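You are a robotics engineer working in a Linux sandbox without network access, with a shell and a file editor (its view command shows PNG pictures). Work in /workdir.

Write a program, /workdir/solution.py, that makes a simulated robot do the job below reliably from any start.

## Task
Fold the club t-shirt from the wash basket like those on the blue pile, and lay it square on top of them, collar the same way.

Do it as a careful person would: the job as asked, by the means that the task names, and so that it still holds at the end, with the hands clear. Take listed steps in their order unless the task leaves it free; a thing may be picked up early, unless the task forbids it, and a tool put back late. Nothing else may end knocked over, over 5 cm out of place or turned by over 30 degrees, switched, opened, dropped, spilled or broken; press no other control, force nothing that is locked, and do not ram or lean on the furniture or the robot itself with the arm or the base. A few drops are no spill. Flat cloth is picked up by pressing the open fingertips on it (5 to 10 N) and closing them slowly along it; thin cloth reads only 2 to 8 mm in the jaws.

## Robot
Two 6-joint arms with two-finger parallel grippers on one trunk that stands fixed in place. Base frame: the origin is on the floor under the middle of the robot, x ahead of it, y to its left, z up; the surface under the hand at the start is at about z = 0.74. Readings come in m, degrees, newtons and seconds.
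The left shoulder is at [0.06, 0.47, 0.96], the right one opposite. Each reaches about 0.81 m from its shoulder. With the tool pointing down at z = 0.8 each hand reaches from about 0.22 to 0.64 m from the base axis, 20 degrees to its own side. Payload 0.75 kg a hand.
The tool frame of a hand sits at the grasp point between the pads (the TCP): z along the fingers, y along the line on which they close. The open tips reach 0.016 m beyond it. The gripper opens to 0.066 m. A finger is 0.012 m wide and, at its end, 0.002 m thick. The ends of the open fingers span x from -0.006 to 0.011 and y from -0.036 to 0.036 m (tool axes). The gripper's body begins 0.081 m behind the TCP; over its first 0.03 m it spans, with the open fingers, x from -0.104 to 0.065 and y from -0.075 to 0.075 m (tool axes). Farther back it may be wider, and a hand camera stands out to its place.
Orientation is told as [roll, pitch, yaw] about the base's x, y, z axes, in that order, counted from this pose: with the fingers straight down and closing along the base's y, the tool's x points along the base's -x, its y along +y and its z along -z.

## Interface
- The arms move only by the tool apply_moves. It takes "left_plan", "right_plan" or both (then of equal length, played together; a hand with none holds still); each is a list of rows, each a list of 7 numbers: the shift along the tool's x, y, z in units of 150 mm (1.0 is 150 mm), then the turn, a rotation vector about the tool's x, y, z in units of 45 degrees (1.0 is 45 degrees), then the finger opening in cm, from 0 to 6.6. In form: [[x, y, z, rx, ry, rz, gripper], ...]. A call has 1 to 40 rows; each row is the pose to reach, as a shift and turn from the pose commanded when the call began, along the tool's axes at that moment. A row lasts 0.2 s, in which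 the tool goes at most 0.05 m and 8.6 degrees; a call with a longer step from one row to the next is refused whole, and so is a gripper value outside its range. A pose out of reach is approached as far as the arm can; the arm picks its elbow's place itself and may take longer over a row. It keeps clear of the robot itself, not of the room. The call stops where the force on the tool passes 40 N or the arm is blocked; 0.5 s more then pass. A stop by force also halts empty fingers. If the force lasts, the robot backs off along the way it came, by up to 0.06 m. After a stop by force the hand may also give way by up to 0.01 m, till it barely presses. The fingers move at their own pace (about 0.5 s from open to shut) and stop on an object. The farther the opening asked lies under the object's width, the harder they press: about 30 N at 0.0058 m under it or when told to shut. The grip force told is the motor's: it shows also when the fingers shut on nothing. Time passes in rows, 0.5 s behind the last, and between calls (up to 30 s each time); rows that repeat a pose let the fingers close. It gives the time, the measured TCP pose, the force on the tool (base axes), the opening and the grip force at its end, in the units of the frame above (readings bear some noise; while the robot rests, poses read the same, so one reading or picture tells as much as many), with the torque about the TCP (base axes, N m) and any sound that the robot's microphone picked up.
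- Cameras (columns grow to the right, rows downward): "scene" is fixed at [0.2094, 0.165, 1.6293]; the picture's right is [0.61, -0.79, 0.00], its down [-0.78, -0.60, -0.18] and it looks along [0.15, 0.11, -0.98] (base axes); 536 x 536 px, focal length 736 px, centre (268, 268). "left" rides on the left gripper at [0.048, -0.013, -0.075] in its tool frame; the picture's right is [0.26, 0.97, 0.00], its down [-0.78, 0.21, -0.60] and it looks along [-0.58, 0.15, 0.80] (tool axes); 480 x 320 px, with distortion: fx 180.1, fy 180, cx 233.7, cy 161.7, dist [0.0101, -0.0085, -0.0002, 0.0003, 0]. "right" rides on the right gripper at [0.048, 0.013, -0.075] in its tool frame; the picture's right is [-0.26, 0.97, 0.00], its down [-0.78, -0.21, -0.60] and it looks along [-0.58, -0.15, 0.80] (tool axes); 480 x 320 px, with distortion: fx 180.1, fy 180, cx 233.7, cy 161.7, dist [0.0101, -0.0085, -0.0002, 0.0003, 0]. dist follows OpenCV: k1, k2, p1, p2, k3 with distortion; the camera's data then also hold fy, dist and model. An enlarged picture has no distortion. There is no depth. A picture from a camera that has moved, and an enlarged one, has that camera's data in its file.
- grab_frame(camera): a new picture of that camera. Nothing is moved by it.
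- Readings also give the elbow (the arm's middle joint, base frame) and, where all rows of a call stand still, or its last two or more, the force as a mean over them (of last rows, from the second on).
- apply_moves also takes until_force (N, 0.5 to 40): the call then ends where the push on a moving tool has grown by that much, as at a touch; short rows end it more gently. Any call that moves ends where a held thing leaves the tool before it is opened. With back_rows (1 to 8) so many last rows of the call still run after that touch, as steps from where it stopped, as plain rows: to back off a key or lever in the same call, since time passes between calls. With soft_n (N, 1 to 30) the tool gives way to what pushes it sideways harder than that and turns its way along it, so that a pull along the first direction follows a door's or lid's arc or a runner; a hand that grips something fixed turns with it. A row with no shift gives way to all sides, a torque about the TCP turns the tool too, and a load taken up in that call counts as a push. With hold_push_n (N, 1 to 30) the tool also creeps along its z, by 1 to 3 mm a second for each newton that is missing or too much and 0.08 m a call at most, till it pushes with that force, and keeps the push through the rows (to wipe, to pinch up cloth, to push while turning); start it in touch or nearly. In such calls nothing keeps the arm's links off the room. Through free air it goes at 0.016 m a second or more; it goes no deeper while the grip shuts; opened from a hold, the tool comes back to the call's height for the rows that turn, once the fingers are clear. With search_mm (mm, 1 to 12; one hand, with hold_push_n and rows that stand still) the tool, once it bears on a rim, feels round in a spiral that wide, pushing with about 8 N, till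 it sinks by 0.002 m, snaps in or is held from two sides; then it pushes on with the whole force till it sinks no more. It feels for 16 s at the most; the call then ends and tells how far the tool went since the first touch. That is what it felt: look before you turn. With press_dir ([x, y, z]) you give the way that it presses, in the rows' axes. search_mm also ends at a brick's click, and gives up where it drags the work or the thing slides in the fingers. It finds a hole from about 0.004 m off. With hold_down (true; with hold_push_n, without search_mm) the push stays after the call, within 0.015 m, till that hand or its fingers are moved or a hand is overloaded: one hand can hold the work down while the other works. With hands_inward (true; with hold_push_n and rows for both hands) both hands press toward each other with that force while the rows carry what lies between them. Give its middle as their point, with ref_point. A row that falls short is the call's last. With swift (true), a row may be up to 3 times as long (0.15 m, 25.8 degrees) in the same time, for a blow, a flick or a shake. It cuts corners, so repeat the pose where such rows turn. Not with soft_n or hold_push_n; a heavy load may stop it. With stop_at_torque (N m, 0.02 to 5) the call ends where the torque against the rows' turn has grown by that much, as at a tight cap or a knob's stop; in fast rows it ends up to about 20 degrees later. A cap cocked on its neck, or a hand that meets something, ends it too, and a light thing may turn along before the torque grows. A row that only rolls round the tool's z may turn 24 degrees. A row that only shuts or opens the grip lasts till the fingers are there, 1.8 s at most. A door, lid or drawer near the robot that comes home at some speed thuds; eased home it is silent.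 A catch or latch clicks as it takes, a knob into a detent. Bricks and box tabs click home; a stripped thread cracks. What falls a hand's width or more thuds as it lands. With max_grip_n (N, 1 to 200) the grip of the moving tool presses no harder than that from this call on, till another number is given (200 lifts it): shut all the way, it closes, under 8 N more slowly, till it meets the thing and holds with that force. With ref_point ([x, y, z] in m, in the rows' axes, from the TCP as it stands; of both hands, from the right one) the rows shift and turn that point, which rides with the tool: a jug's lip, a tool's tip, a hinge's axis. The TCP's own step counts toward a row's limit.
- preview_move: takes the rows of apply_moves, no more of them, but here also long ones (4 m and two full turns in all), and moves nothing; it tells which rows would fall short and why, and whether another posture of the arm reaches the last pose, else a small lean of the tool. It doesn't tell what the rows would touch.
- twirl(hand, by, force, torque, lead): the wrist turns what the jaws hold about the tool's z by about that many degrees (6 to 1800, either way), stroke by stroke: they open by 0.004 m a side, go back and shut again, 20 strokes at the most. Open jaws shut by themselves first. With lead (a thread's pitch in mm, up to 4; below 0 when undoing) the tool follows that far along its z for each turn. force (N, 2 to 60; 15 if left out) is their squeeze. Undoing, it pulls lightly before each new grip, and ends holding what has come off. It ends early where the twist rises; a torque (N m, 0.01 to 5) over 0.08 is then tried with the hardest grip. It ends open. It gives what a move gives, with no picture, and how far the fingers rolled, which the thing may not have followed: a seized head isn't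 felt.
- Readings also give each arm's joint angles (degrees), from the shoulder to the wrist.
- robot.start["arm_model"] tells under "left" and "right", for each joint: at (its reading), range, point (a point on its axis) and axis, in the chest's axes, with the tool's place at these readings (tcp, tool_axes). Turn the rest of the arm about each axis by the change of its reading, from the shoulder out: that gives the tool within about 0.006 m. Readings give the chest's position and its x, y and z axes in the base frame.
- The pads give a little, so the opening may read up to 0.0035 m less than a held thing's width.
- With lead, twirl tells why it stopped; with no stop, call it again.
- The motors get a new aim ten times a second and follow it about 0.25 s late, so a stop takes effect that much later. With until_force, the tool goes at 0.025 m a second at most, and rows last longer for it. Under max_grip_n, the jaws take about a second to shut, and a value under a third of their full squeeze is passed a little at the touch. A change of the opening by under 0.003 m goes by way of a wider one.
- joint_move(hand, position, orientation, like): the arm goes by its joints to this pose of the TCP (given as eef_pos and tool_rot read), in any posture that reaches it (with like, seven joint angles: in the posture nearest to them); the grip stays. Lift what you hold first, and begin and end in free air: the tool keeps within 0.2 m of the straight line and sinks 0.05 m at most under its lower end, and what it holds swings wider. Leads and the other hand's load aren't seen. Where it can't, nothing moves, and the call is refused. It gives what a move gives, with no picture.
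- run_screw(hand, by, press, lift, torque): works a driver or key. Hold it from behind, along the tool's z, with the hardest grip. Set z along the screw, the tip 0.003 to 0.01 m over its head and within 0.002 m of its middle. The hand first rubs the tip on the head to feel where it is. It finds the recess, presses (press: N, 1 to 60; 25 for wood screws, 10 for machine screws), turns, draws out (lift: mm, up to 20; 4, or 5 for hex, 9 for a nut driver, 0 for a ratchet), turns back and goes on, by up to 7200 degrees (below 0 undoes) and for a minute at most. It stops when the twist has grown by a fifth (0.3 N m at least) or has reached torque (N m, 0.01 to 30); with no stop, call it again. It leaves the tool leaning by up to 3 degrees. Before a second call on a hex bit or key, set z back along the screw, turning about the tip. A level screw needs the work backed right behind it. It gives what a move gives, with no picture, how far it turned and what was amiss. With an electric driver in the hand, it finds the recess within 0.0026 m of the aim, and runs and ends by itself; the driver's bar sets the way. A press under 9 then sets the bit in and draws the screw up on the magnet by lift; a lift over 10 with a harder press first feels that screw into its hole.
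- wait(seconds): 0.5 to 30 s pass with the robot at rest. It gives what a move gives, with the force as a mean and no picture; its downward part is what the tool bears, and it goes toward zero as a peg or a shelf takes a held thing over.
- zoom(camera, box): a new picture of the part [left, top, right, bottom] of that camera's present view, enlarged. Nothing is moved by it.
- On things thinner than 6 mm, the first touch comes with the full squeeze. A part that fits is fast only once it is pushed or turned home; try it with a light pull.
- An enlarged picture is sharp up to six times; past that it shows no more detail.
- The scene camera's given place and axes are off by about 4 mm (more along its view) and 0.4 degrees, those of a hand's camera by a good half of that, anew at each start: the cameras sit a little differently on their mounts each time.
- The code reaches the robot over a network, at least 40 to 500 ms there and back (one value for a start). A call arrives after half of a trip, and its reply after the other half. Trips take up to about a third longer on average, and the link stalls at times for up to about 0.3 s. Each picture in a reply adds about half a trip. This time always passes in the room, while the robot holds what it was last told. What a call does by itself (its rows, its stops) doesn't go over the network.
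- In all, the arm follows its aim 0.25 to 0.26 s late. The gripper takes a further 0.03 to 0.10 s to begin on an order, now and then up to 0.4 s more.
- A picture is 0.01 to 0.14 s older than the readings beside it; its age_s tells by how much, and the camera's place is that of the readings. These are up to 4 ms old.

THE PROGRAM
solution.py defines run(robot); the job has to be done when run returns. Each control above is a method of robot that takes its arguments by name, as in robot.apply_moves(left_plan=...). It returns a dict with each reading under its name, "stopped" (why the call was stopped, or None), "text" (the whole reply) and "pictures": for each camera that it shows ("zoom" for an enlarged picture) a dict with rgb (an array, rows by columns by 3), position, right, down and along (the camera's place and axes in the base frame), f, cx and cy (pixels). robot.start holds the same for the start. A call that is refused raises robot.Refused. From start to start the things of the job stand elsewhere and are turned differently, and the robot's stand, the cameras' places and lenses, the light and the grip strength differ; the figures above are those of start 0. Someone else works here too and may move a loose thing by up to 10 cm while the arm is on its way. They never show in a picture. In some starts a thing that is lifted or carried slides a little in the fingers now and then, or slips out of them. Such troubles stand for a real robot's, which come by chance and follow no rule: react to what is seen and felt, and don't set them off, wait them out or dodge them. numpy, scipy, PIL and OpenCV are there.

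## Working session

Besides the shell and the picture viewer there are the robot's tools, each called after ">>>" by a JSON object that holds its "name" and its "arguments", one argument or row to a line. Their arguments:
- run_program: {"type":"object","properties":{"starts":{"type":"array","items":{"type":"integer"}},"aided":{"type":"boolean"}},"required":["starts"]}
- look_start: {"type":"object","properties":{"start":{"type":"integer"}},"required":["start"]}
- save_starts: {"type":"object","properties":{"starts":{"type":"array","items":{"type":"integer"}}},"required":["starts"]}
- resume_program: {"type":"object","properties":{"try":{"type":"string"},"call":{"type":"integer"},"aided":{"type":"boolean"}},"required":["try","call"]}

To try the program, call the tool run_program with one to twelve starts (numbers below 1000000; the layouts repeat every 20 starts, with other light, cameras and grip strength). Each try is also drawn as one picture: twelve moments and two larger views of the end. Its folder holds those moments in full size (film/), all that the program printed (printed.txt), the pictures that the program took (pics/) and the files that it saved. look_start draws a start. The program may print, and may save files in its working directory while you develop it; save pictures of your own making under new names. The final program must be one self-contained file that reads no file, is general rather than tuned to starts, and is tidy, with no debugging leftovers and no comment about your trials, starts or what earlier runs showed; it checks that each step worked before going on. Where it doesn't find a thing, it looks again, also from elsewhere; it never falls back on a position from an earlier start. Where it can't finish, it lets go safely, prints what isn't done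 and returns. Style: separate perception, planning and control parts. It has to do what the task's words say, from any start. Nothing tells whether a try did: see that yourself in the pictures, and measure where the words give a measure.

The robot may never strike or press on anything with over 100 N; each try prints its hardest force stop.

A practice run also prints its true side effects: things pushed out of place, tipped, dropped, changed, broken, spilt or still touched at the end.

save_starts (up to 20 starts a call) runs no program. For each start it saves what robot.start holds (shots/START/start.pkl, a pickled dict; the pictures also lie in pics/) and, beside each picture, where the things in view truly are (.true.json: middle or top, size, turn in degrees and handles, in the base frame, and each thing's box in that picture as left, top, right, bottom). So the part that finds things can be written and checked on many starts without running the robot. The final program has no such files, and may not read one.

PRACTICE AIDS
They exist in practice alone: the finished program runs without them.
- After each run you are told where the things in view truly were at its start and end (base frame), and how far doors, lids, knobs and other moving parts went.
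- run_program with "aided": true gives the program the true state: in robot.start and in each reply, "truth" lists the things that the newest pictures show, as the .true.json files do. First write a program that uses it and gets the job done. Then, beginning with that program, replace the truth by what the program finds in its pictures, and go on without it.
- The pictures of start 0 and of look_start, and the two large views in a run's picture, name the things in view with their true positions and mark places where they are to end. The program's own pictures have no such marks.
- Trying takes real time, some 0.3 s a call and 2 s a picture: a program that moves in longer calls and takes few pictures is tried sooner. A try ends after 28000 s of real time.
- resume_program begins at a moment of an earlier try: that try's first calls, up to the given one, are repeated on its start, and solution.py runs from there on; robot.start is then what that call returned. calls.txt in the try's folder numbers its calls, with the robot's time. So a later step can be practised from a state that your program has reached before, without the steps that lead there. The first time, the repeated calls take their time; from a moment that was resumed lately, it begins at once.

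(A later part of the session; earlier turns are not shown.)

```bash
cd /workdir && sed -n 1,520p src/b_perception.py
```

```text
# =============================================================================
# Perception
# =============================================================================

CLOTH_BLUE = 0.125
TABLE_SIZE = (0.604, 1.2)
BASKET_SIZE = np.array([0.23, 0.25])
BASKET_HEIGHT = 0.06

# How high the top of the cloth lies: spread, folded in thirds, folded in half, the pile, and the shirt on it.
FLAT, STRIP, PACKET, PILE, STACK = 0.006, 0.012, 0.02, 0.036, 0.058

# Outlines of the two fingers in the right hand's camera, as slopes of rays, by opening in cm.
FINGER_OUTLINES = {
    3.4: np.array([
        [(-2, 0.06), (-0.69, 0.06), (-0.23, -0.19), (-0.18, -0.11), (-0.35, 1), (-2, 1)],
        [(2, -0.34), (0.76, -0.29), (0.12, -0.29), (0.13, -0.20), (0.60, 1), (2, 1)]]),
    6.6: np.array([
        [(-2, 0.42), (-0.88, 0.18), (-0.33, -0.14), (-0.28, -0.08), (-0.46, 1), (-2, 1)],
        [(2, -0.28), (0.92, -0.30), (0.31, -0.31), (0.32, -0.20), (0.98, 1), (2, 1)]]),
}


class Table(NamedTuple):
    """Where the table's edges are."""
    near: float
    left: float

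    @property
    def far(self):
        return self.near + TABLE_SIZE[0]

    @property
    def right(self):
        return self.left - TABLE_SIZE[1]


# For each edge: the axis it bounds, and which way along that axis the table lies.
TABLE_SIDES = {'near': (0, 1), 'left': (1, -1), 'far': (0, -1), 'right': (1, 1)}


class Patch:
    """A rectangle of the table plane in square cells; arrays over it are indexed [x, y]."""

    def __init__(self, low, high, cell):
        self.low, self.cell = np.array(low, float), cell
        ticks = [np.arange(a, b, cell) for a, b in zip(low, high)]
        self.xy = np.stack(np.meshgrid(*ticks, indexing='ij'), -1)

    @classmethod
    def around(cls, xy, radius, cell):
        return cls(xy - radius, xy + radius + cell / 2, cell)

    def sample(self, image, xy, beyond=0.0):
        index = np.moveaxis((np.atleast_2d(xy) - self.low) / self.cell, -1, 0)
        return ndimage.map_coordinates(np.asarray(image, np.float32), index, order=1, cval=beyond)

    def disc(self, radius):
        size = 2 * round(radius / self.cell) + 1
        return cv2.getStructuringElement(cv2.MORPH_ELLIPSE, (size, size))

    def morph(self, mask, operation, radius):
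        return cv2.morphologyEx(mask.astype(np.uint8), operation, self.disc(radius)) > 0

    def blur(self, image, sigma):
        return cv2.GaussianBlur(np.asarray(image, np.float32), (0, 0), sigma / self.cell)


def blueness(colour):
    return (colour[..., 2] - colour[..., 0]) / (colour[..., 2] + colour[..., 0] + 0.2)


def redness(colour):
    return (colour[..., 0] - colour[..., 1]) / (colour[..., 0] + colour[..., 1] + 0.2)


class View:
    """A picture and its camera. Colours are scaled so that the bare table is white."""

    def __init__(self, picture, hand=None, opening=None):
        self.position = np.array(picture['position'], float)
        self.axes = np.column_stack([picture[k] for k in ('right', 'down', 'along')])
        self.focal = np.array([picture['f'], picture.get('fy', picture['f'])])
        self.centre = np.array([picture['cx'], picture['cy']]) - 0.5
        self.radial = np.array(picture.get('dist', (0, 0))[:2])
        rgb = np.asarray(picture['rgb'], np.float32)
        self.free = self._past_fingers(rgb.shape[:2], hand, opening)
        plain = rgb[(self.free > 0) & (rgb[..., 2] < 1.15 * rgb[..., 0] + 5)]
        if len(plain) < 200:
            raise Setback('a camera is covered')
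        self.colour = rgb / plain[plain[:, 2] >= np.percentile(plain[:, 2], 80)].mean(0)
        self.correction = np.zeros(6)

    def correct(self, change):
        """Turn the camera by a rotation vector (the first three numbers) and shift it."""
        self.mount = self.position  #DBG
        self.correction = change
        self.axes, self.position = cv2.Rodrigues(change[:3])[0] @ self.axes, self.position + change[3:]

    def _past_fingers(self, shape, hand, opening):
        free = np.full(shape, 255, np.uint8)
        if hand is None:
            return free
        (narrow, inner), (wide, outer) = FINGER_OUTLINES.items()
        outlines = inner + (outer - inner) * (opening - narrow) / (wide - narrow)
        for outline in outlines * [1 if hand == 'right' else -1, 1]:
            cv2.fillPoly(free, [np.int32(self.centre + self.focal * outline)], 0)
        return cv2.erode(free, np.ones((round(0.11 * self.focal[0]),) * 2, np.uint8))

    def pixels(self, xy, height=0.0):
        points = np.concatenate([xy, np.full(xy.shape[:-1] + (1,), TABLE_Z + height)], -1)
        rays = (points - self.position) @ self.axes
        slopes = rays[..., :2] / np.maximum(rays[..., 2:], 1e-3)
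        square = np.minimum(np.sum(slopes ** 2, -1, keepdims=True), 3.5)
        slopes = slopes * (1 + square * (self.radial[0] + square * self.radial[1]))
        return np.clip(self.centre + self.focal * slopes, -9999, 9999).astype(np.float32)

    def top(self, patch, height=0.0):
        """The patch as seen from above at that height: its colours, and where it is in sight."""
        pixels = self.pixels(patch.xy, height)
        colour = cv2.remap(self.colour, pixels, None, cv2.INTER_LINEAR,
                           borderMode=cv2.BORDER_REPLICATE)
        return colour, cv2.remap(self.free, pixels, None, cv2.INTER_LINEAR) == 255

    def box_around(self, xy):
        """A box of the picture's own shape that holds these table points with room to spare."""
        pixels, frame = self.pixels(xy), np.array(self.free.shape[::-1])
        size = frame * min(1, np.max((np.ptp(pixels, axis=0) + 24) / frame))
        low = np.clip((pixels.min(0) + pixels.max(0) - size) / 2, 0, frame - size)
        return [int(value) for value in (*low, *(low + size))]


def edge_points(view, side, low, high):
    """Points along the table's edge on that side, sought between `low` and `high`."""
    axis, inward = TABLE_SIDES[side]
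    corners = np.array([[0.1, -1.3], [0.95, 0.6]])
    corners[:, axis] = low, high
    patch = Patch(*corners, 0.004)
    colour, seen = view.top(patch)
    blue = blueness(colour) > 1.5 * CLOTH_BLUE
    seen &= ~np.roll(blue, -10 * inward, axis) if side == 'right' else ~blue
    light = patch.blur(colour[..., 0], 0.004)
    step = inward * (np.roll(light, -2, axis) - np.roll(light, 2, axis))
    step *= patch.morph(seen, cv2.MORPH_ERODE, 0.016) & (np.roll(light, -4 * inward, axis) > 0.55)
    step, xy = np.moveaxis(step, axis, 0)[4:-4], np.moveaxis(patch.xy, axis, 0)[4:-4]
    rows, columns = np.indices(step.shape)
    lines = []
    for slope in np.arange(-0.16, 0.161, 0.008):
        sheared = rows + np.round(slope * (columns - columns.mean())).astype(int)
        votes = np.clip(step[sheared % len(step), columns], 0, 0.25).sum(1)
        lines.append((votes.max(), sheared[votes.argmax()]))
    line = max(lines, key=lambda entry: entry[0])[1]
    band = np.clip(line + np.arange(-3, 4)[:, None], 0, len(step) - 1), columns[:7]
    strength = step[band].max(0)
    weight = np.maximum(step[band] - 0.5 * strength, 0)[..., None] + 1e-9
    points = ((weight * xy[band]).sum(0) / weight.sum(0))[strength > 0.12]
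    points = points[patch.sample(seen, points - 0.024 * inward * np.eye(2)[axis]) > 0.99]
    return points if len(points) >= 18 else points[:0]


def find_table(view):
    """The near and left edges of the table in the fixed camera's view."""
    near, left = edge_points(view, 'near', 0.05, 0.45), edge_points(view, 'left', -0.2, 0.7)
    if not len(near) or not len(left):
        raise Setback("the table's edges are not in sight")
    return Table(near=np.median(near[:, 0]), left=np.median(left[:, 1]))


def register(view, table, basket):
    """Correct a hand camera's axes and place so that the table's edges run true."""
    edges = {}
    for side in TABLE_SIDES:
        points = edge_points(view, side, getattr(table, side) - 0.15, getattr(table, side) + 0.15)
        if side == 'far':
            points = points[length(points - basket.xy) > 0.25]
        if len(points) > (60 if side == 'right' else 30):
            edges[side] = np.array([at(xy, 0) for xy in points]) - view.position
    if len(edges) < 2:
        raise Setback("the table's edges are not in sight")

    def errors(change, side):
        rays, position = edges[side] @ cv2.Rodrigues(change[:3])[0].T, view.position + change[3:]
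        axis = TABLE_SIDES[side][0]
        return position[axis] + rays[:, axis] * (TABLE_Z - position[2]) / rays[:, 2] - getattr(table, side)

    def misfit(change):
        nearness = {side: 0.8 / length(rays) ** 2 for side, rays in edges.items()}
        return np.concatenate([0.05 * change[:3], 1.5 * change[3:]]
                              + [nearness[side] * errors(change, side) for side in edges])

    change = least_squares(misfit, np.zeros(6), loss='soft_l1', f_scale=0.01).x
    edges = {side: rays for side, rays in edges.items() if np.median(np.abs(errors(change, side))) < 0.02}
    change = least_squares(misfit, change, loss='soft_l1', f_scale=0.01).x
    if len(edges) < 2 or length(change[:3]) > 0.2 or length(change[3:]) > 0.05:
        raise Setback("the table's edges don't fit the view")
    log('register', np.degrees(change[:3]).round(1), {s: (len(edges[s]), round(float(np.median(errors(change, s))), 3), round(float(np.std(errors(change, s))), 3)) for s in edges}, change[3:])  #DBG
    view.correct(change)
    return view


def basket_rim():
    """Points along the middle of the basket's rim, in the basket's own axes."""
    radius = 0.028
    core = BASKET_SIZE / 2 - radius
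    outer = np.array([heading(a) for a in range(0, 360, 4)])
    outer /= np.abs(outer / (core + radius)).max(1, keepdims=True)
    inner = np.clip(outer, -core, core)
    return inner + radius * unit(outer - inner)


def find_basket(view, near_xy, within=0.13):
    """The basket's place from its bright rim. Its own x points away from the robot."""
    patch = Patch.around(np.asarray(near_xy), within + 0.171, 0.003)
    colour, seen = view.top(patch, BASKET_HEIGHT)
    light = patch.blur(colour[..., 1] + colour[..., 2], 0.002) / 2
    ridge = cv2.morphologyEx(light, cv2.MORPH_TOPHAT, patch.disc(0.012))
    ridge = np.minimum(ridge / 0.1, 1) * seen * (light > 0.55) * (blueness(colour) < CLOTH_BLUE)
    ridge, rim, fits = patch.blur(ridge, 0.002), basket_rim(), []
    for yaw in range(-46, 47, 2):
        stamp = np.zeros((115, 115), np.float32)
        cells = np.round(Place(np.zeros(2), yaw).to_table(rim) / patch.cell).astype(int) + 57
        stamp[tuple(cells.T)] = 1 / len(rim)
        scores = cv2.matchTemplate(ridge, stamp, cv2.TM_CCORR)
        i, j = np.unravel_index(scores.argmax(), scores.shape)
        fits.append((scores[i, j], Place(patch.xy[i + 57, j + 57], yaw)))
    score, place = max(fits, key=lambda fit: fit[0])
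    log('basket', round(float(score), 2), place)  #DBG
    return place if score > 0.25 else None


class Outline(NamedTuple):
    """Points along the edge of a shape, with the directions that point out of it."""
    points: np.ndarray
    normals: np.ndarray

    @classmethod
    def of_polygon(cls, corners, spacing=0.008):
        """The corners go round anticlockwise."""
        ring = np.vstack([corners, corners[:1]])
        run = np.concatenate([[0], np.cumsum(length(np.diff(ring, axis=0)))])
        marks = np.linspace(0, run[-1], round(run[-1] / spacing), endpoint=False)
        points = np.column_stack([np.interp(marks, run, column) for column in ring.T])
        along = unit(np.roll(points, -1, 0) - np.roll(points, 1, 0))
        return cls(points, along[:, ::-1] * [1, -1])

    def part(self, keep):
        return Outline(self.points[keep], self.normals[keep])

    def placed(self, place):
        return Outline(place.to_table(self.points), self.normals @ place.axes)

    def mirrored(self, line, where=True):
        flip = np.reshape(where, (-1, 1))
        return Outline(np.where(flip, line.mirror(self.points), self.points),
                       np.where(flip, Place(np.zeros(2), line.yaw).mirror(self.normals), self.normals))


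# The cut of the shirt. Its own origin is the neck, and x runs from the hem to the collar.
HALF_SHIRT = np.array([
    (0.0, 0.0), (0.003, 0.03), (0.013, 0.051), (-0.002, 0.066), (-0.029, 0.135), (-0.058, 0.19),
    (-0.097, 0.244), (-0.182, 0.196), (-0.171, 0.158), (-0.37, 0.154), (-0.422, 0.159)])
SHIRT_CORNERS = np.vstack([HALF_SHIRT, HALF_SHIRT[:0:-1] * [1, -1]])
SHIRT = Outline.of_polygon(SHIRT_CORNERS)
HEM_X, HEM_Y = HALF_SHIRT[-1]
CUFF = HALF_SHIRT[6]
COLLAR_X = HALF_SHIRT[:, 0].max()
SHIRT_LENGTH = COLLAR_X - HEM_X
EMBLEM, EMBLEM_AREA = np.array([-0.098, 0.0]), 0.0022


def folded_outline(long, wide):
    """The outline of a shirt folded to that size, collar showing."""
    top, wide = HALF_SHIRT[:7], min(wide, 0.3)
    shoulder = (np.interp(wide / 2, top[:, 1], top[:, 0]), wide / 2)
    half = np.vstack([top[top[:, 1] < wide / 2], shoulder, (COLLAR_X - long, wide / 2)])
    return Outline.of_polygon(np.vstack([half, half[:0:-1] * [1, -1]]))


class Cover:
    """Where cloth, bare table and the red of the emblem show on a patch.

    For a thing of some thickness the cloth is its footprint.
    """

    def __init__(self, view, patch, thickness):
        self.patch, self.thickness = patch, thickness
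        self.cloth = np.ones(patch.xy.shape[:2], bool)
        self.bare = ~self.cloth
        for height in (0.004, thickness):
            colour, self.seen = view.top(patch, height)
            self.dye = np.clip(blueness(colour) / (2 * CLOTH_BLUE), 0, 1)
            self.red = patch.morph(self.seen & (redness(colour) > 0.25), cv2.MORPH_OPEN, 0.003)
            dyed = patch.morph(self.seen & (self.dye > 0.5), cv2.MORPH_OPEN, 0.003) | self.red
            printed = patch.morph(self.red, cv2.MORPH_DILATE, 0.04)
            dyed |= printed & patch.morph(dyed, cv2.MORPH_CLOSE, 0.03)
            dyed = ndimage.binary_fill_holes(dyed)
            self.dark = patch.morph(~dyed & (colour[..., 0] < 0.3), cv2.MORPH_OPEN, 0.006)
            self.cloth &= dyed
            self.bare |= self.seen & ~dyed
        self.shade = colour[..., 2]

    def furrows(self):
        """Where plain cloth shows the narrow shadow of a wrinkle."""
        plain = self.patch.morph(self.cloth & (self.dye > 0.95), cv2.MORPH_ERODE, 0.006)
        light = self.patch.blur(self.shade, 0.002)
        around = cv2.morphologyEx(light * plain, cv2.MORPH_CLOSE, self.patch.disc(0.012))
        return plain & (light < 0.86 * around)


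class Edge:
    """The seen edge of a piece of cloth, onto which outlines can be fitted."""

    def __init__(self, points, normals):
        self.points, self.normals = points, normals
        self._tree = cKDTree(np.hstack([points, 0.02 * normals]))

    def gaps(self, outline):
        """How far each point of the outline is from a like-facing bit of edge, and from which."""
        return self._tree.query(np.hstack([outline.points, 0.02 * outline.normals]))

    def agreement(self, outline, tolerance=0.01):
        return np.exp(-0.5 * (self.gaps(outline)[0] / tolerance) ** 2)

    def snap(self, outline, place, reaches=(0.025, 0.02, 0.015, 0.012, 0.012, 0.012)):
        """The place near the given one at which the outline lies best on the edge."""
        for reach in reaches:
            placed = outline.placed(place)
            gaps, nearest = self.gaps(placed)
            weight = 1 / (1 + (gaps / reach) ** 2) ** 2
            points, normals = placed.points, self.normals[nearest]
            pivot = weight @ points / weight.sum()
            swing = np.sum((points - pivot) * normals[:, ::-1] * [1, -1], 1)
            design = np.column_stack([normals, swing / 0.1])
            errors = np.sum((self.points[nearest] - points) * normals, 1)
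            step = np.linalg.solve(design.T * weight @ design + 0.2 * np.eye(3),
                                   design.T * weight @ errors)
            motion = Place(pivot + step[:2], np.degrees(step[2] / 0.1))
            place = Place(motion.to_table(place.xy - pivot), wrap(place.yaw + motion.yaw))
        return place

    def candidates(self, outline, count=30):
        """Places at which much of the outline runs along the edge."""
        ballot, found = Patch.around(self.points.mean(0), 0.5, 0.01), []
        size = len(ballot.xy)
        for yaw in range(-180, 180, 5):
            turned = outline.placed(Place(np.zeros(2), yaw))
            own, seen = np.nonzero(turned.normals @ self.normals.T > 0.95)
            origins = self.points[seen] - turned.points[own]
            cells = np.round((origins - ballot.low) / ballot.cell).astype(int)
            cells = cells[((cells >= 0) & (cells < size)).all(1)]
            votes = np.bincount(cells @ [size, 1], minlength=size * size).reshape(size, size)
            votes = ballot.blur(votes, 0.011)
            for _ in range(2):
                i, j = np.unravel_index(votes.argmax(), votes.shape)
                found.append((votes[i, j], Place(ballot.xy[i, j], yaw)))
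                votes[max(i - 4, 0):i + 5, max(j - 4, 0):j + 5] = 0
        found.sort(key=lambda entry: -entry[0])
        return [self.snap(outline, place) for _, place in found[:count]]


class Cloth:
    """One piece of cloth as it lies on the table."""

    def __init__(self, cover, mask):
        self.cover, patch = cover, cover.patch
        self.cells = patch.xy[mask]
        self.centre = self.cells.mean(0)
        self.area = len(self.cells) * patch.cell ** 2
        print_cells = patch.xy[cover.red & mask]
        self.emblem_area = len(print_cells) * patch.cell ** 2
        self.emblem = print_cells.mean(0) if self.emblem_area > 1e-4 else None
        rings = cv2.findContours(mask.astype(np.uint8), cv2.RETR_EXTERNAL, cv2.CHAIN_APPROX_NONE)[0]
        ring = patch.low + patch.cell * max(rings, key=len)[:, 0, ::-1]
        edge = Outline.of_polygon(ndimage.gaussian_filter1d(ring, 1.2, axis=0, mode='wrap'), 0.004)
        edge = Outline(edge.points + edge.normals * patch.cell / 2, edge.normals)
        in_sight = patch.sample(cover.bare | mask, edge.points + 0.006 * edge.normals) > 0.5
        self.hidden_edge = 0.004 * np.sum(~in_sight)
        self.edge = Edge(*(edge.part(in_sight) if in_sight.sum() > 20 else edge))
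        self._distances = patch.cell * cv2.distanceTransform(np.uint8(~mask), cv2.DIST_L2, 5)

    def distance(self, xy):
        return self.cover.patch.sample(self._distances, xy, beyond=1.0)

    def creases(self):
        """Long straight stretches of the edge that run along the table; the cloth is on their left."""
        hull = cv2.convexHull(self.edge.points.astype(np.float32))
        corners = cv2.approxPolyDP(hull, 0.018, True)[:, 0]
        for start, end in zip(corners, np.roll(corners, -1, 0)):
            if abs(end[1] - start[1]) > 0.22:
                stretch = np.linspace([0, 0], [length(end - start), 0], 40)
                line = self.edge.snap(Outline(stretch, np.tile([0, -1], (40, 1))),
                                      Place(start, bearing(end - start)))
                if 0.004 * np.sum(np.abs(line.to_own(self.edge.points)[:, 1]) < 0.012) > 0.27:
                    yield line

    def tip(self, direction, near=None, within=0.07):
        """The point of the edge that stands out farthest that way, if need be near a given point."""
        points = self.edge.points
        if near is not None:
            distance = length(points - near)
            points = points[distance <= max(within, distance.min())]
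        return points[np.argmax(points @ direction)]

    def corners(self, direction):
        """The corners of the cloth, sharp ones that stand out that way first."""
        def merit(tip):
            fullness = np.sum(length(self.cells - tip) < 0.045) * (self.cover.patch.cell / 0.045) ** 2 / np.pi
            return tip @ direction - 2.5 * max(fullness - 0.3, 0)

        corners = []
        for tip in sorted((self.tip(heading(a)) for a in range(0, 360, 15)), key=merit, reverse=True):
            if all(length(tip - other) > 0.05 for other in corners):
                corners.append(tip)
        return corners

    def inward(self, tip):
        """The direction from a tip into the cloth behind it."""
        return unit(self.cells[length(self.cells - tip) < 0.06].mean(0) - tip)

    def behind(self, tip):
        """Where to pinch to get hold of a tip."""
        return tip + 0.025 * self.inward(tip)


def find_cloths(view, table, thickness, besides=None):
    """The pieces of cloth on the table, the largest first, leaving out the folded `besides`."""
    patch = Patch((table.near - 0.08, table.right + 0.03), (table.far + 0.04, table.left + 0.08), 0.002)
    cover = Cover(view, patch, thickness)
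    wanted = cover.cloth if besides is None else cover.cloth & ~besides.holds(patch.xy, 0.012)
    labels, _ = ndimage.label(wanted)
    areas = np.bincount(labels.ravel())[1:] * patch.cell ** 2
    return [Cloth(cover, labels == k + 1) for k in np.argsort(-areas) if areas[k] > 0.009]


def shift_seen(view, cloth, xy):
    """Where a close view has the cloth round a point, less where the map has it; and the misfit."""
    close = Cover(view, Patch.around(xy, 0.1, 0.002), cloth.cover.thickness)
    weight = np.exp(-0.5 * (length(close.patch.xy - xy) / 0.045) ** 2) * (close.seen & ~close.dark)
    weight = np.float32(weight / max(weight.sum(), 1))
    wide = Patch.around(xy, 0.13, 0.002)
    mapped = wide.blur(cloth.cover.patch.sample(cloth.cover.dye, wide.xy), 0.002)
    dye = close.patch.blur(close.dye, 0.003)
    misfit = (cv2.matchTemplate(mapped ** 2, weight, cv2.TM_CCORR) + np.sum(weight * dye ** 2)
              - 2 * cv2.matchTemplate(mapped, weight * dye, cv2.TM_CCORR))
    shifts = -Patch.around(np.zeros(2), 0.03, 0.002).xy
    best = np.unravel_index(np.argmin(misfit + 15 * length(shifts) ** 2), misfit.shape)
    show('close', view, Patch.around(xy, 0.1, 0.001), None, [cloth.edge.points + shifts[best]], [xy, xy + shifts[best]], f'{shifts[best]} {misfit[best]:.3f}', cloth.cover.thickness)  #DBG
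    return shifts[best], misfit[best]


class Lie:
    """A reading of the cloth as the flat shirt, with what is beyond a crease folded over or under."""

    def __init__(self, cloth, place, crease):
        if crease.to_own(place.to_table([HEM_X / 3, 0]))[1] < 0:
            place = Place(crease.mirror(place.xy), wrap(2 * crease.yaw - place.yaw))
        self.cloth, self.place, self.crease = cloth, place, crease
        flat = SHIRT.placed(place)
        self.beyond = crease.to_own(flat.points)[:, 1] < 0
        outline = flat.mirrored(crease, self.beyond)
        self.agreement = cloth.edge.agreement(outline, 0.012)
        cut = Outline(cloth.edge.points, cloth.edge.normals).part(crease.to_own(cloth.edge.points)[:, 1] > 0.02)
        explained = Edge(*outline).agreement(cut, 0.013).mean()
        missing = np.clip(cloth.distance(outline.points) / 0.04 - 0.25, 0, 1).mean()
        cells = cloth.cells[::197]
        depths = [depth_in(SHIRT_CORNERS, place.to_own(xy)) for xy in (cells, crease.mirror(cells))]
        self.spill = np.mean(np.max(depths, axis=0) < -0.015)
        self.face_up = cloth.emblem is not None and \
            length(cloth.emblem - self.where(EMBLEM)) < 0.09 - 0.045 * min(cloth.emblem_area / EMBLEM_AREA, 1)
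        self.score = explained - missing - self.spill - 0.03 * heading(place.yaw)[1]
        if cloth.emblem_area > 1e-3:
            self.score += 0.1 if self.face_up else -0.2
        self.outline, self.parts = outline, (explained, missing)  #DBG

    def where(self, own, place=None):
        """Where a point of the shirt lies."""
        xy = (place or self.place).to_table(own)
        return xy if self.crease.to_own(xy)[1] > 0 else self.crease.mirror(xy)

    def _is_free(self, own, margin):
        """Whether the part on the other side of the crease leaves this point of the shirt alone."""
        opposite = self.place.to_own(self.crease.mirror(self.place.to_table(own)))
        return depth_in(SHIRT_CORNERS, opposite)[0] < -margin

    def _corner(self, own, inner, within):
        """Where to pinch the corner of the cloth that stands for this corner of the shirt."""
        xy = self.where(own)
        tip = self.cloth.tip(unit(xy - self.where(inner)), xy, within + 0.015)
        return self.cloth.behind(tip) if length(tip - xy) < within else None

    def _on_crease(self, own):
        return self.crease.to_own(self.where(own))[1] < 0.06

    def hem_corner(self, side):
        own = np.array([HEM_X, side * HEM_Y])
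        if self._is_free(own, 0.0) or self._on_crease(own):
            return self._corner(own, own + [0.05, -0.03 * side], 0.075)
        return None

    def cuff_across(self, side):
        """The cuff diagonally across from that hem corner, unless the crease runs between the two."""
        own = CUFF * [1, -side]
        if self._on_crease(own):
            usable = not self._on_crease([HEM_X, side * HEM_Y])
        else:
            usable = self._is_free(own, 0.0)
        return self._corner(own, own + [0, 0.04 * side], 0.045) if usable else None

    def free_shoulder(self, side):
        for own in np.array([(-0.042, 0.115), (-0.032, 0.088), (-0.058, 0.15), (-0.075, 0.18)]) * [1, side]:
            xy, points = self.where(own, self.top), self.cloth.edge.points
            rim = points[length(points - self.where(own + [0.03, 0])).argmin()]
            if self._is_free(own, 0.008) and length(rim - xy) < 0.06:
                inward = self.cloth.inward(rim)
                return xy + (0.021 - (xy - rim) @ inward) * inward
        return None

    def folded(self, side):
        """What share of that side's edge lies close by the crease or beyond it."""
        points = self.place.to_table(SHIRT.points[SHIRT.points[:, 1] * side > 0.1])
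```

```bash
cd /workdir && sed -n 520,650p src/b_perception.py; cat src/d_control.py
```

```text
        points = self.place.to_table(SHIRT.points[SHIRT.points[:, 1] * side > 0.1])
        return np.mean(self.crease.to_own(points)[:, 1] < 0.03)

    def _fitted(self, keep, reach):
        keep = keep & ~self.beyond
        return self.cloth.edge.snap(SHIRT.part(keep), self.place, (reach,) * 4) if keep.sum() > 15 else self.place

    @property
    def top(self):
        """The shirt's place as its collar and shoulders have it."""
        x, y = SHIRT.points.T
        return self._fitted((x > -0.06) & (np.abs(y) < 0.17), 0.01)

    def bottom(self, side):
        """The shirt's place as the hem corner of that side has it."""
        x, y = SHIRT.points.T
        return self._fitted((x < -0.28) & (y * side > 0), 0.015)

    def shows(self, x_range, y_range):
        """How well the stretch of the shirt's edge within these own coordinates is seen."""
        x, y = SHIRT.points.T
        keep = (min(x_range) <= x) & (x <= max(x_range)) & (min(y_range) <= y) & (y <= max(y_range))
        return self.agreement[keep].mean()

    def collar(self):
        return self.shows((-0.02, 0.02), (-0.06, 0.06))

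    def shoulder(self, side):
        return self.shows((-0.06, 0.02), (0.055 * side, 0.15 * side))

    def sleeve(self, side):
        return self.shows((-0.19, 0), (0.16 * side, 0.3 * side))

    def flank(self, side):
        return self.shows((-0.41, -0.25), (0.14 * side, 0.2 * side))

    def hem(self, side):
        return self.shows((-0.45, -0.418), (0, 0.155 * side))


def read_lie(cloth):
    """The best reading of the cloth, with no crease or with one along a straight edge."""
    nowhere = Place(cloth.centre - [0, 2], 0.0)
    lies = [Lie(cloth, place, nowhere) for place in cloth.edge.candidates(SHIRT)]
    for crease in cloth.creases():
        crease = crease.shifted(0, -0.004)
        cut = Outline(cloth.edge.points, cloth.edge.normals).part(crease.to_own(cloth.edge.points)[:, 1] > 0.02)
        unfolded = Edge(*np.hstack([cut, cut.mirrored(crease)]))
        lies += [Lie(cloth, place, crease) for place in unfolded.candidates(SHIRT, 60)]
    return max(lies, key=lambda lie: lie.score)


def find_emblem(cover, near):
    """The place of the whole emblem that is nearest to `near`, facing about the same way."""
    labels, count = ndimage.label(cover.red)
    blots = [cover.patch.xy[labels == k + 1] for k in range(count)]
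    blots = [cells for cells in blots if len(cells) * cover.patch.cell ** 2 > 0.55 * EMBLEM_AREA]
    cells = min(blots, key=lambda cells: length(cells.mean(0) - near.xy), default=None)
    if cells is None or length(cells.mean(0) - near.xy) > 0.125:
        return None
    narrow_way = np.linalg.eigh(np.cov(cells.T))[1][:, 0]
    return Place(cells.mean(0), near.yaw + wrap(bearing(narrow_way) - near.yaw, 180))


class Folded:
    """A shirt that is folded to a rectangle: its middle, its size, and how neat it is."""

    def __init__(self, cloth, yaw=None):
        self.cloth, self.thickness = cloth, cloth.cover.thickness
        sides = cv2.minAreaRect(cloth.cells[::7].astype(np.float32))[1]
        if yaw is not None:
            sides = np.ptp(Place(cloth.centre, yaw).to_own(cloth.edge.points), axis=0)
        outline = folded_outline(max(sides), min(sides) - 0.01)
        places = [p for p in cloth.edge.candidates(outline) if yaw is None or abs(wrap(p.yaw - yaw)) < 45]
        self._measure(max(places, key=lambda p: cloth.edge.agreement(outline.placed(p)).mean(),
                          default=Place(cloth.centre, yaw)))
        for _ in range(2):
            self._measure(cloth.edge.snap(self.outline, self.neck, reaches=(0.03,) * 4))
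        self._judge()

    @property
    def neck(self):
        return self.place.shifted(self.long / 2 - COLLAR_X)

    @property
    def outline(self):
        return folded_outline(self.long, self.wide)

    def _measure(self, place):
        points = place.to_own(self.cloth.edge.points)
        normals = self.cloth.edge.normals @ place.axes.T

        def side(direction):
            facing = normals @ direction
            return np.median(points[facing >= min(0.85, facing.max())] @ direction)

        top, bottom = points[:, 0].max(), -side([-1, 0])
        left, right = side([0, 1]), -side([0, -1])
        self.long, self.wide = max(top - bottom, 0.1), max(left - right, 0.05)
        self.place = place.shifted((top + bottom) / 2, (left + right) / 2)

    def _judge(self):
        cover, points = self.cloth.cover, self.neck.to_own(self.cloth.edge.points)
        depths = depth_in(self.outline.points, points[points[:, 0] < -0.025])
        self.bulge, self.dent = -depths.min(initial=0), depths.max(initial=0)
        furrows = cover.patch.xy[cover.furrows()]
        from_neck = length(furrows - self.neck.xy)
        on_show = self.holds(furrows, -0.018) & (from_neck > 0.06) & (from_neck < 0.22)
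        self.wrinkled = on_show.sum() * cover.patch.cell ** 2
        emblem = find_emblem(cover, self.neck.shifted(*EMBLEM))
        self.emblem = emblem and Place(self.neck.to_own(emblem.xy), emblem.yaw - self.place.yaw)

    def holds(self, xy, margin=0.0):
        half = np.array([self.long, self.wide]) / 2 + margin
        return (np.abs(self.place.to_own(xy)) <= half).all(-1)

    def follow(self, view, table):
        """Find the shirt again near its place, where it may touch another, if it has kept its shape."""
        cloths = find_cloths(view, table, self.thickness)
        emblem = cloths and find_emblem(cloths[0].cover, self.neck.shifted(*self.emblem.xy))
        if not emblem:
            return False
        cloth = min(cloths, key=lambda cloth: cloth.distance(emblem.xy))
        neck = Place(emblem.xy, emblem.yaw - self.emblem.yaw).shifted(*-self.emblem.xy)
        guess = neck  #DBG
        neck = cloth.edge.snap(self.outline, neck, reaches=(0.01,) * 4)
        log('follow', neck.shifted(COLLAR_X - self.long / 2), guess.to_own(neck.xy), round(neck.yaw - guess.yaw, 1), cloth.edge.agreement(self.outline.placed(neck)).mean().round(2))  #DBG
        if cloth.edge.agreement(self.outline.placed(neck)).mean() < 0.45:
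            return False
        self.cloth, self.place = cloth, neck.shifted(COLLAR_X - self.long / 2)
        return True
# =============================================================================
# Control
# =============================================================================


class Arm:
    """One arm's last readings and the pose it was last told."""

    def __init__(self, hand, reply):
        self.hand, self.kinematics = hand, Kinematics(hand)
        self.read(reply)
        self.told = Pose(self.p + 0.006 * UP, TOOL_DOWN, OPEN)
        self.table_offset = 0.002

    def read(self, reply):
        self.p = np.array(reply[f'{self.hand}_eef_pos'])
        turned = Rotation.from_euler('xyz', reply[f'{self.hand}_tool_rot'], degrees=True)
        self.axes = turned.as_matrix() @ TOOL_DOWN
        self.gap = reply[f'{self.hand}_finger_gap']
        self.force = np.array(reply[f'{self.hand}_ft_force'])

    @property
    def lag(self):
        return self.p - self.told.p

    @property
    def holding(self):
        return self.told.opening == SHUT and self.gap > 0.0007

    def row(self, pose):
        shift = self.told.axes.T @ (pose.p - self.told.p) / 0.15
        swing = Rotation.from_matrix(self.told.axes.T @ pose.axes).as_rotvec(degrees=True) / 45
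        return [float(value) for value in (*shift, *swing, pose.opening)]

    def raised(self, height, xy=(0, 0)):
        return Pose(self.told.p + [*xy, height])


class Hands:
    """Moves the arms, takes the pictures, and checks each grip."""

    def __init__(self, robot):
        self.robot = robot
        self.left, self.right = Arm('left', robot.start), Arm('right', robot.start)
        self.arms = self.left, self.right

    @property
    def span(self):
        return length((self.left.p - self.right.p)[:2])

    def play(self, paths, swift=False):
        """Run one pose a row for each arm. A call that ends early is a setback."""
        count = max(len(path) for path in paths.values())
        paths = {arm: path + path[-1:] * (count - len(path)) for arm, path in paths.items()}
        for first in range(0, count, 40):
            chunks = {arm: path[first:first + 40] for arm, path in paths.items()}
            plans = {f'{arm.hand}_plan': [arm.row(pose) for pose in chunk] for arm, chunk in chunks.items()}
            t0 = _time.time()  #DBG
            try:
                reply = self.robot.apply_moves(swift=swift, **plans)
            except self.robot.Refused as refusal:
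                raise Setback(f'a move was refused: {refusal}') from refusal
            trouble = reply['stopped'] or 'out of reach' in reply['text'] and 'a pose was out of reach'
            for arm in self.arms:
                arm.read(reply)
            for arm, chunk in chunks.items():
                opening = SHUT if arm.gap < 0.012 else min(100 * arm.gap, OPEN)
                arm.told = Pose(arm.p, arm.axes, opening) if trouble else chunk[-1]
                log(f"  {reply['clock']:.1f} {arm.hand[0]} {chunk[-1].p} e{((arm.p - chunk[-1].p) * 1000).round().astype(int)} F{arm.force.round().astype(int)} tilt {np.degrees(np.arccos(-arm.told.axes[2, 2].clip(-1, 1))):.0f} gap {arm.gap * 1000:.1f} q{np.delete(reply[arm.hand + '_joint angles'], 2).round().astype(int)} t{_time.time() - t0:.0f}")  #DBG
            _dbg['clock'] = reply['clock']; _dbg['calls'] = _dbg.get('calls', 0) + 1  #DBG
            if trouble: log('TEXT', [l for l in reply['text'].splitlines() if not l.startswith(('left_', 'right_', 'chest', 'clock', 'truth'))])  #DBG
            if reply['stopped'] or trouble and any(length(arm.p - chunk[-1].p) > 0.025 for arm, chunk in chunks.items()):
                raise Setback(trouble)

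    def move(self, goals, step=0.04):
        """Go in straight lines through the goals, of which each arm has the same number."""
        paths = {arm: [arm.told] for arm in goals}
        for leg in zip(*goals.values()):
            count = 1
            while True:
                lines = {arm: arm.kinematics.line(paths[arm][-1], goal, count)
                         for arm, goal in zip(goals, leg)}
                excess = max(coarseness(paths[arm][-1:] + lines[arm], step, 8.0) for arm in goals)
                if excess <= 1:
                    break
                if count > 60:
                    raise OutOfReach('no smooth way leads there')
                count = max(count + 1, int(count * excess))
            for arm in goals:
                paths[arm] += lines[arm]
        self.play({arm: path[1:] for arm, path in paths.items()})

    def move_both(self, pairs, step=0.04):
        self.move(dict(zip(self.arms, zip(*pairs))), step)

    def travel(self, goals):
        """Take empty hands quickly through free air, drawn in on the way where need be."""
        paths = {}
        for arm, goal in goals.items():
            kinematics = arm.kinematics
            goal = goal._replace(axes=kinematics.lean(goal.p, goal.axes))
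            if coarseness([arm.told, goal], 0.002, 0.5) < 1 and goal.opening == arm.told.opening:
                continue
            path = kinematics.sweep(arm.told, goal, 0.10, 18)
            floor = min(arm.told.p[2], goal.p[2], TABLE_Z + 0.16) - 0.015
            if any(pose.p[2] < floor or not kinematics.clear(*pose[:2]) for pose in path[:-1]):
                q = kinematics.joints(*path[len(path) // 2][:2])
                via = kinematics.pose((q[0], -5, 95, 0, 90, q[5]), goal.opening)
                path = kinematics.sweep(arm.told, via, 0.10, 18) + kinematics.sweep(via, goal, 0.10, 18)
            paths[arm] = path
        if paths:
            self.play(paths, swift=True)

    def view(self, camera, box=None):
        reply = self.robot.grab_frame(camera=camera) if box is None else self.robot.zoom(camera=camera, box=box)
        picture = reply['pictures'][camera if box is None else 'zoom']
        note_truth(reply)  #DBG
        if camera == 'scene':
            return View(picture)
        return View(picture, camera, getattr(self, camera).told.opening)

    def hover(self, spots, above):
        """Bring each hand to that height over its spot, coming down last so that it lags little."""
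        self.travel({arm: spot._replace(p=spot.p + (above + 0.07) * UP) for arm, spot in spots.items()})
        self.move({arm: [spot._replace(p=spot.p + above * UP)] for arm, spot in spots.items()})

    def press(self, points, force=6.0):
        """Lower the hovering hands onto the points until the fingertips bear on what is there."""
        sag = {arm: arm.lag[2] for arm in points}

        def over(arm, height):
            return Pose(points[arm] - [*arm.lag[:2], sag[arm]] + height * UP)

        self.move({arm: [over(arm, arm.p[2] - p[2]), over(arm, 0.016)] for arm, p in points.items()}, 0.03)
        free = {arm: arm.force[2] for arm in points}
        self.move({arm: [over(arm, arm.table_offset - 0.002)] for arm in points}, 0.012)
        for _ in range(8):
            light = [arm for arm in points if arm.force[2] - free[arm] < force - 2.5]
            if not light:
                break
            self.move({arm: [arm.raised(-0.0028)] for arm in light})
        else:
            raise Setback('the fingers met nothing')
        excess = {arm: arm.force[2] - free[arm] - force for arm in points}
        if max(excess.values()) > 3:
            self.move({arm: [arm.raised(excess[arm] / 2500)] for arm in points if excess[arm] > 3})

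    def pinch(self, grips, cloth):
        """Pinch up cloth at the grips, each corrected by a close look from the hand itself."""
        spots = {}
        for arm, grip in grips.items():
            axes = arm.kinematics.grip_axes(grip)
            spots[arm] = Pose(at(grip.xy, grip.height + tip_drop(axes, grip.opening)), axes, grip.opening)
        self.hover(spots, 0.035 + cloth.cover.thickness)
        points = {}
        for arm, grip in grips.items():
            shift, misfit = shift_seen(self.view(arm.hand), cloth, grip.xy)
            log('shift', arm.hand, shift, round(float(misfit), 3))  #DBG
            if misfit > 0.2:
                raise Setback('the shirt is not where it was seen')
            points[arm] = spots[arm].p + [*shift, 0]
        self.press(points, max(grip.force for grip in grips.values()))
        self.move({arm: [Pose(opening=SHUT)] for arm in grips})
        for arm, grip in grips.items():
            if arm.holding and arm.gap < grip.bulk:
                self.move({arm: [Pose(opening=grip.opening + 0.6), arm.raised(-0.0015), Pose(opening=SHUT)]})
            arm.table_offset = np.clip(arm.p[2] - points[arm][2], -0.006, 0.008)
        if not all(arm.holding for arm in grips):
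            raise Setback('a pinch came up empty')
        return [points[arm] - spots[arm].p for arm in grips]

    def release(self, arms, opening=5.0, apart=0.0, onward=(0, 0)):
        """Open the hands, brush the pinched cloth over by moving onward, and lift them off, drawing apart."""
        away = apart * unit((self.left.told.p - self.right.told.p)[:2])
        self.move({arm: [Pose(opening=opening), arm.raised(0.004, onward),
                         arm.raised(0.12, onward + (away if arm is self.left else -away))] for arm in arms})

    def drag(self, arm, path):
        """Hang what the hand holds at the head of the path and draw it out along the rest."""
        if arm.told.p[2] < TABLE_Z + 0.25:
            self.move({arm: [Pose(at(arm.told.p, 0.25))]}, 0.048)
        self.play({arm: arm.kinematics.sweep(arm.told, path[0], 0.048, 8.3)})
        self.move({arm: path[1:]}, 0.045)
        self.release([arm], 6.0)

    def lay(self, path, step=0.04, opening=5.0, apart=0.03, onward=(0, 0)):
        """Hang what both hands hold at the head of the path and lay it down along the rest."""
        self.move_both(path[:2])
        dbg_shot(self)  #DBG
        self.move_both(path[2:], step)
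        dbg_shot(self)  #DBG
        self.release(self.arms, opening, apart, onward)

    def bear_on(self, spot):
        """Press the open right hand on the folded shirt."""
        self.hover({self.right: spot}, 0.05)
        self.press({self.right: spot.p + 0.013 * UP})

    def shove(self, path):
        """Slide what the right hand bears on, at the head of the path, along the rest."""
        arm = self.right
        offset, lag = arm.told.p - path[0].p, arm.lag
        self.move({arm: [pose._replace(p=pose.p + offset) for pose in path[1:]]}, 0.03)
        short = (lag - arm.lag)[:2]
        self.move({arm: [arm.raised(0.0, short), arm.raised(0.11, short)]})
```

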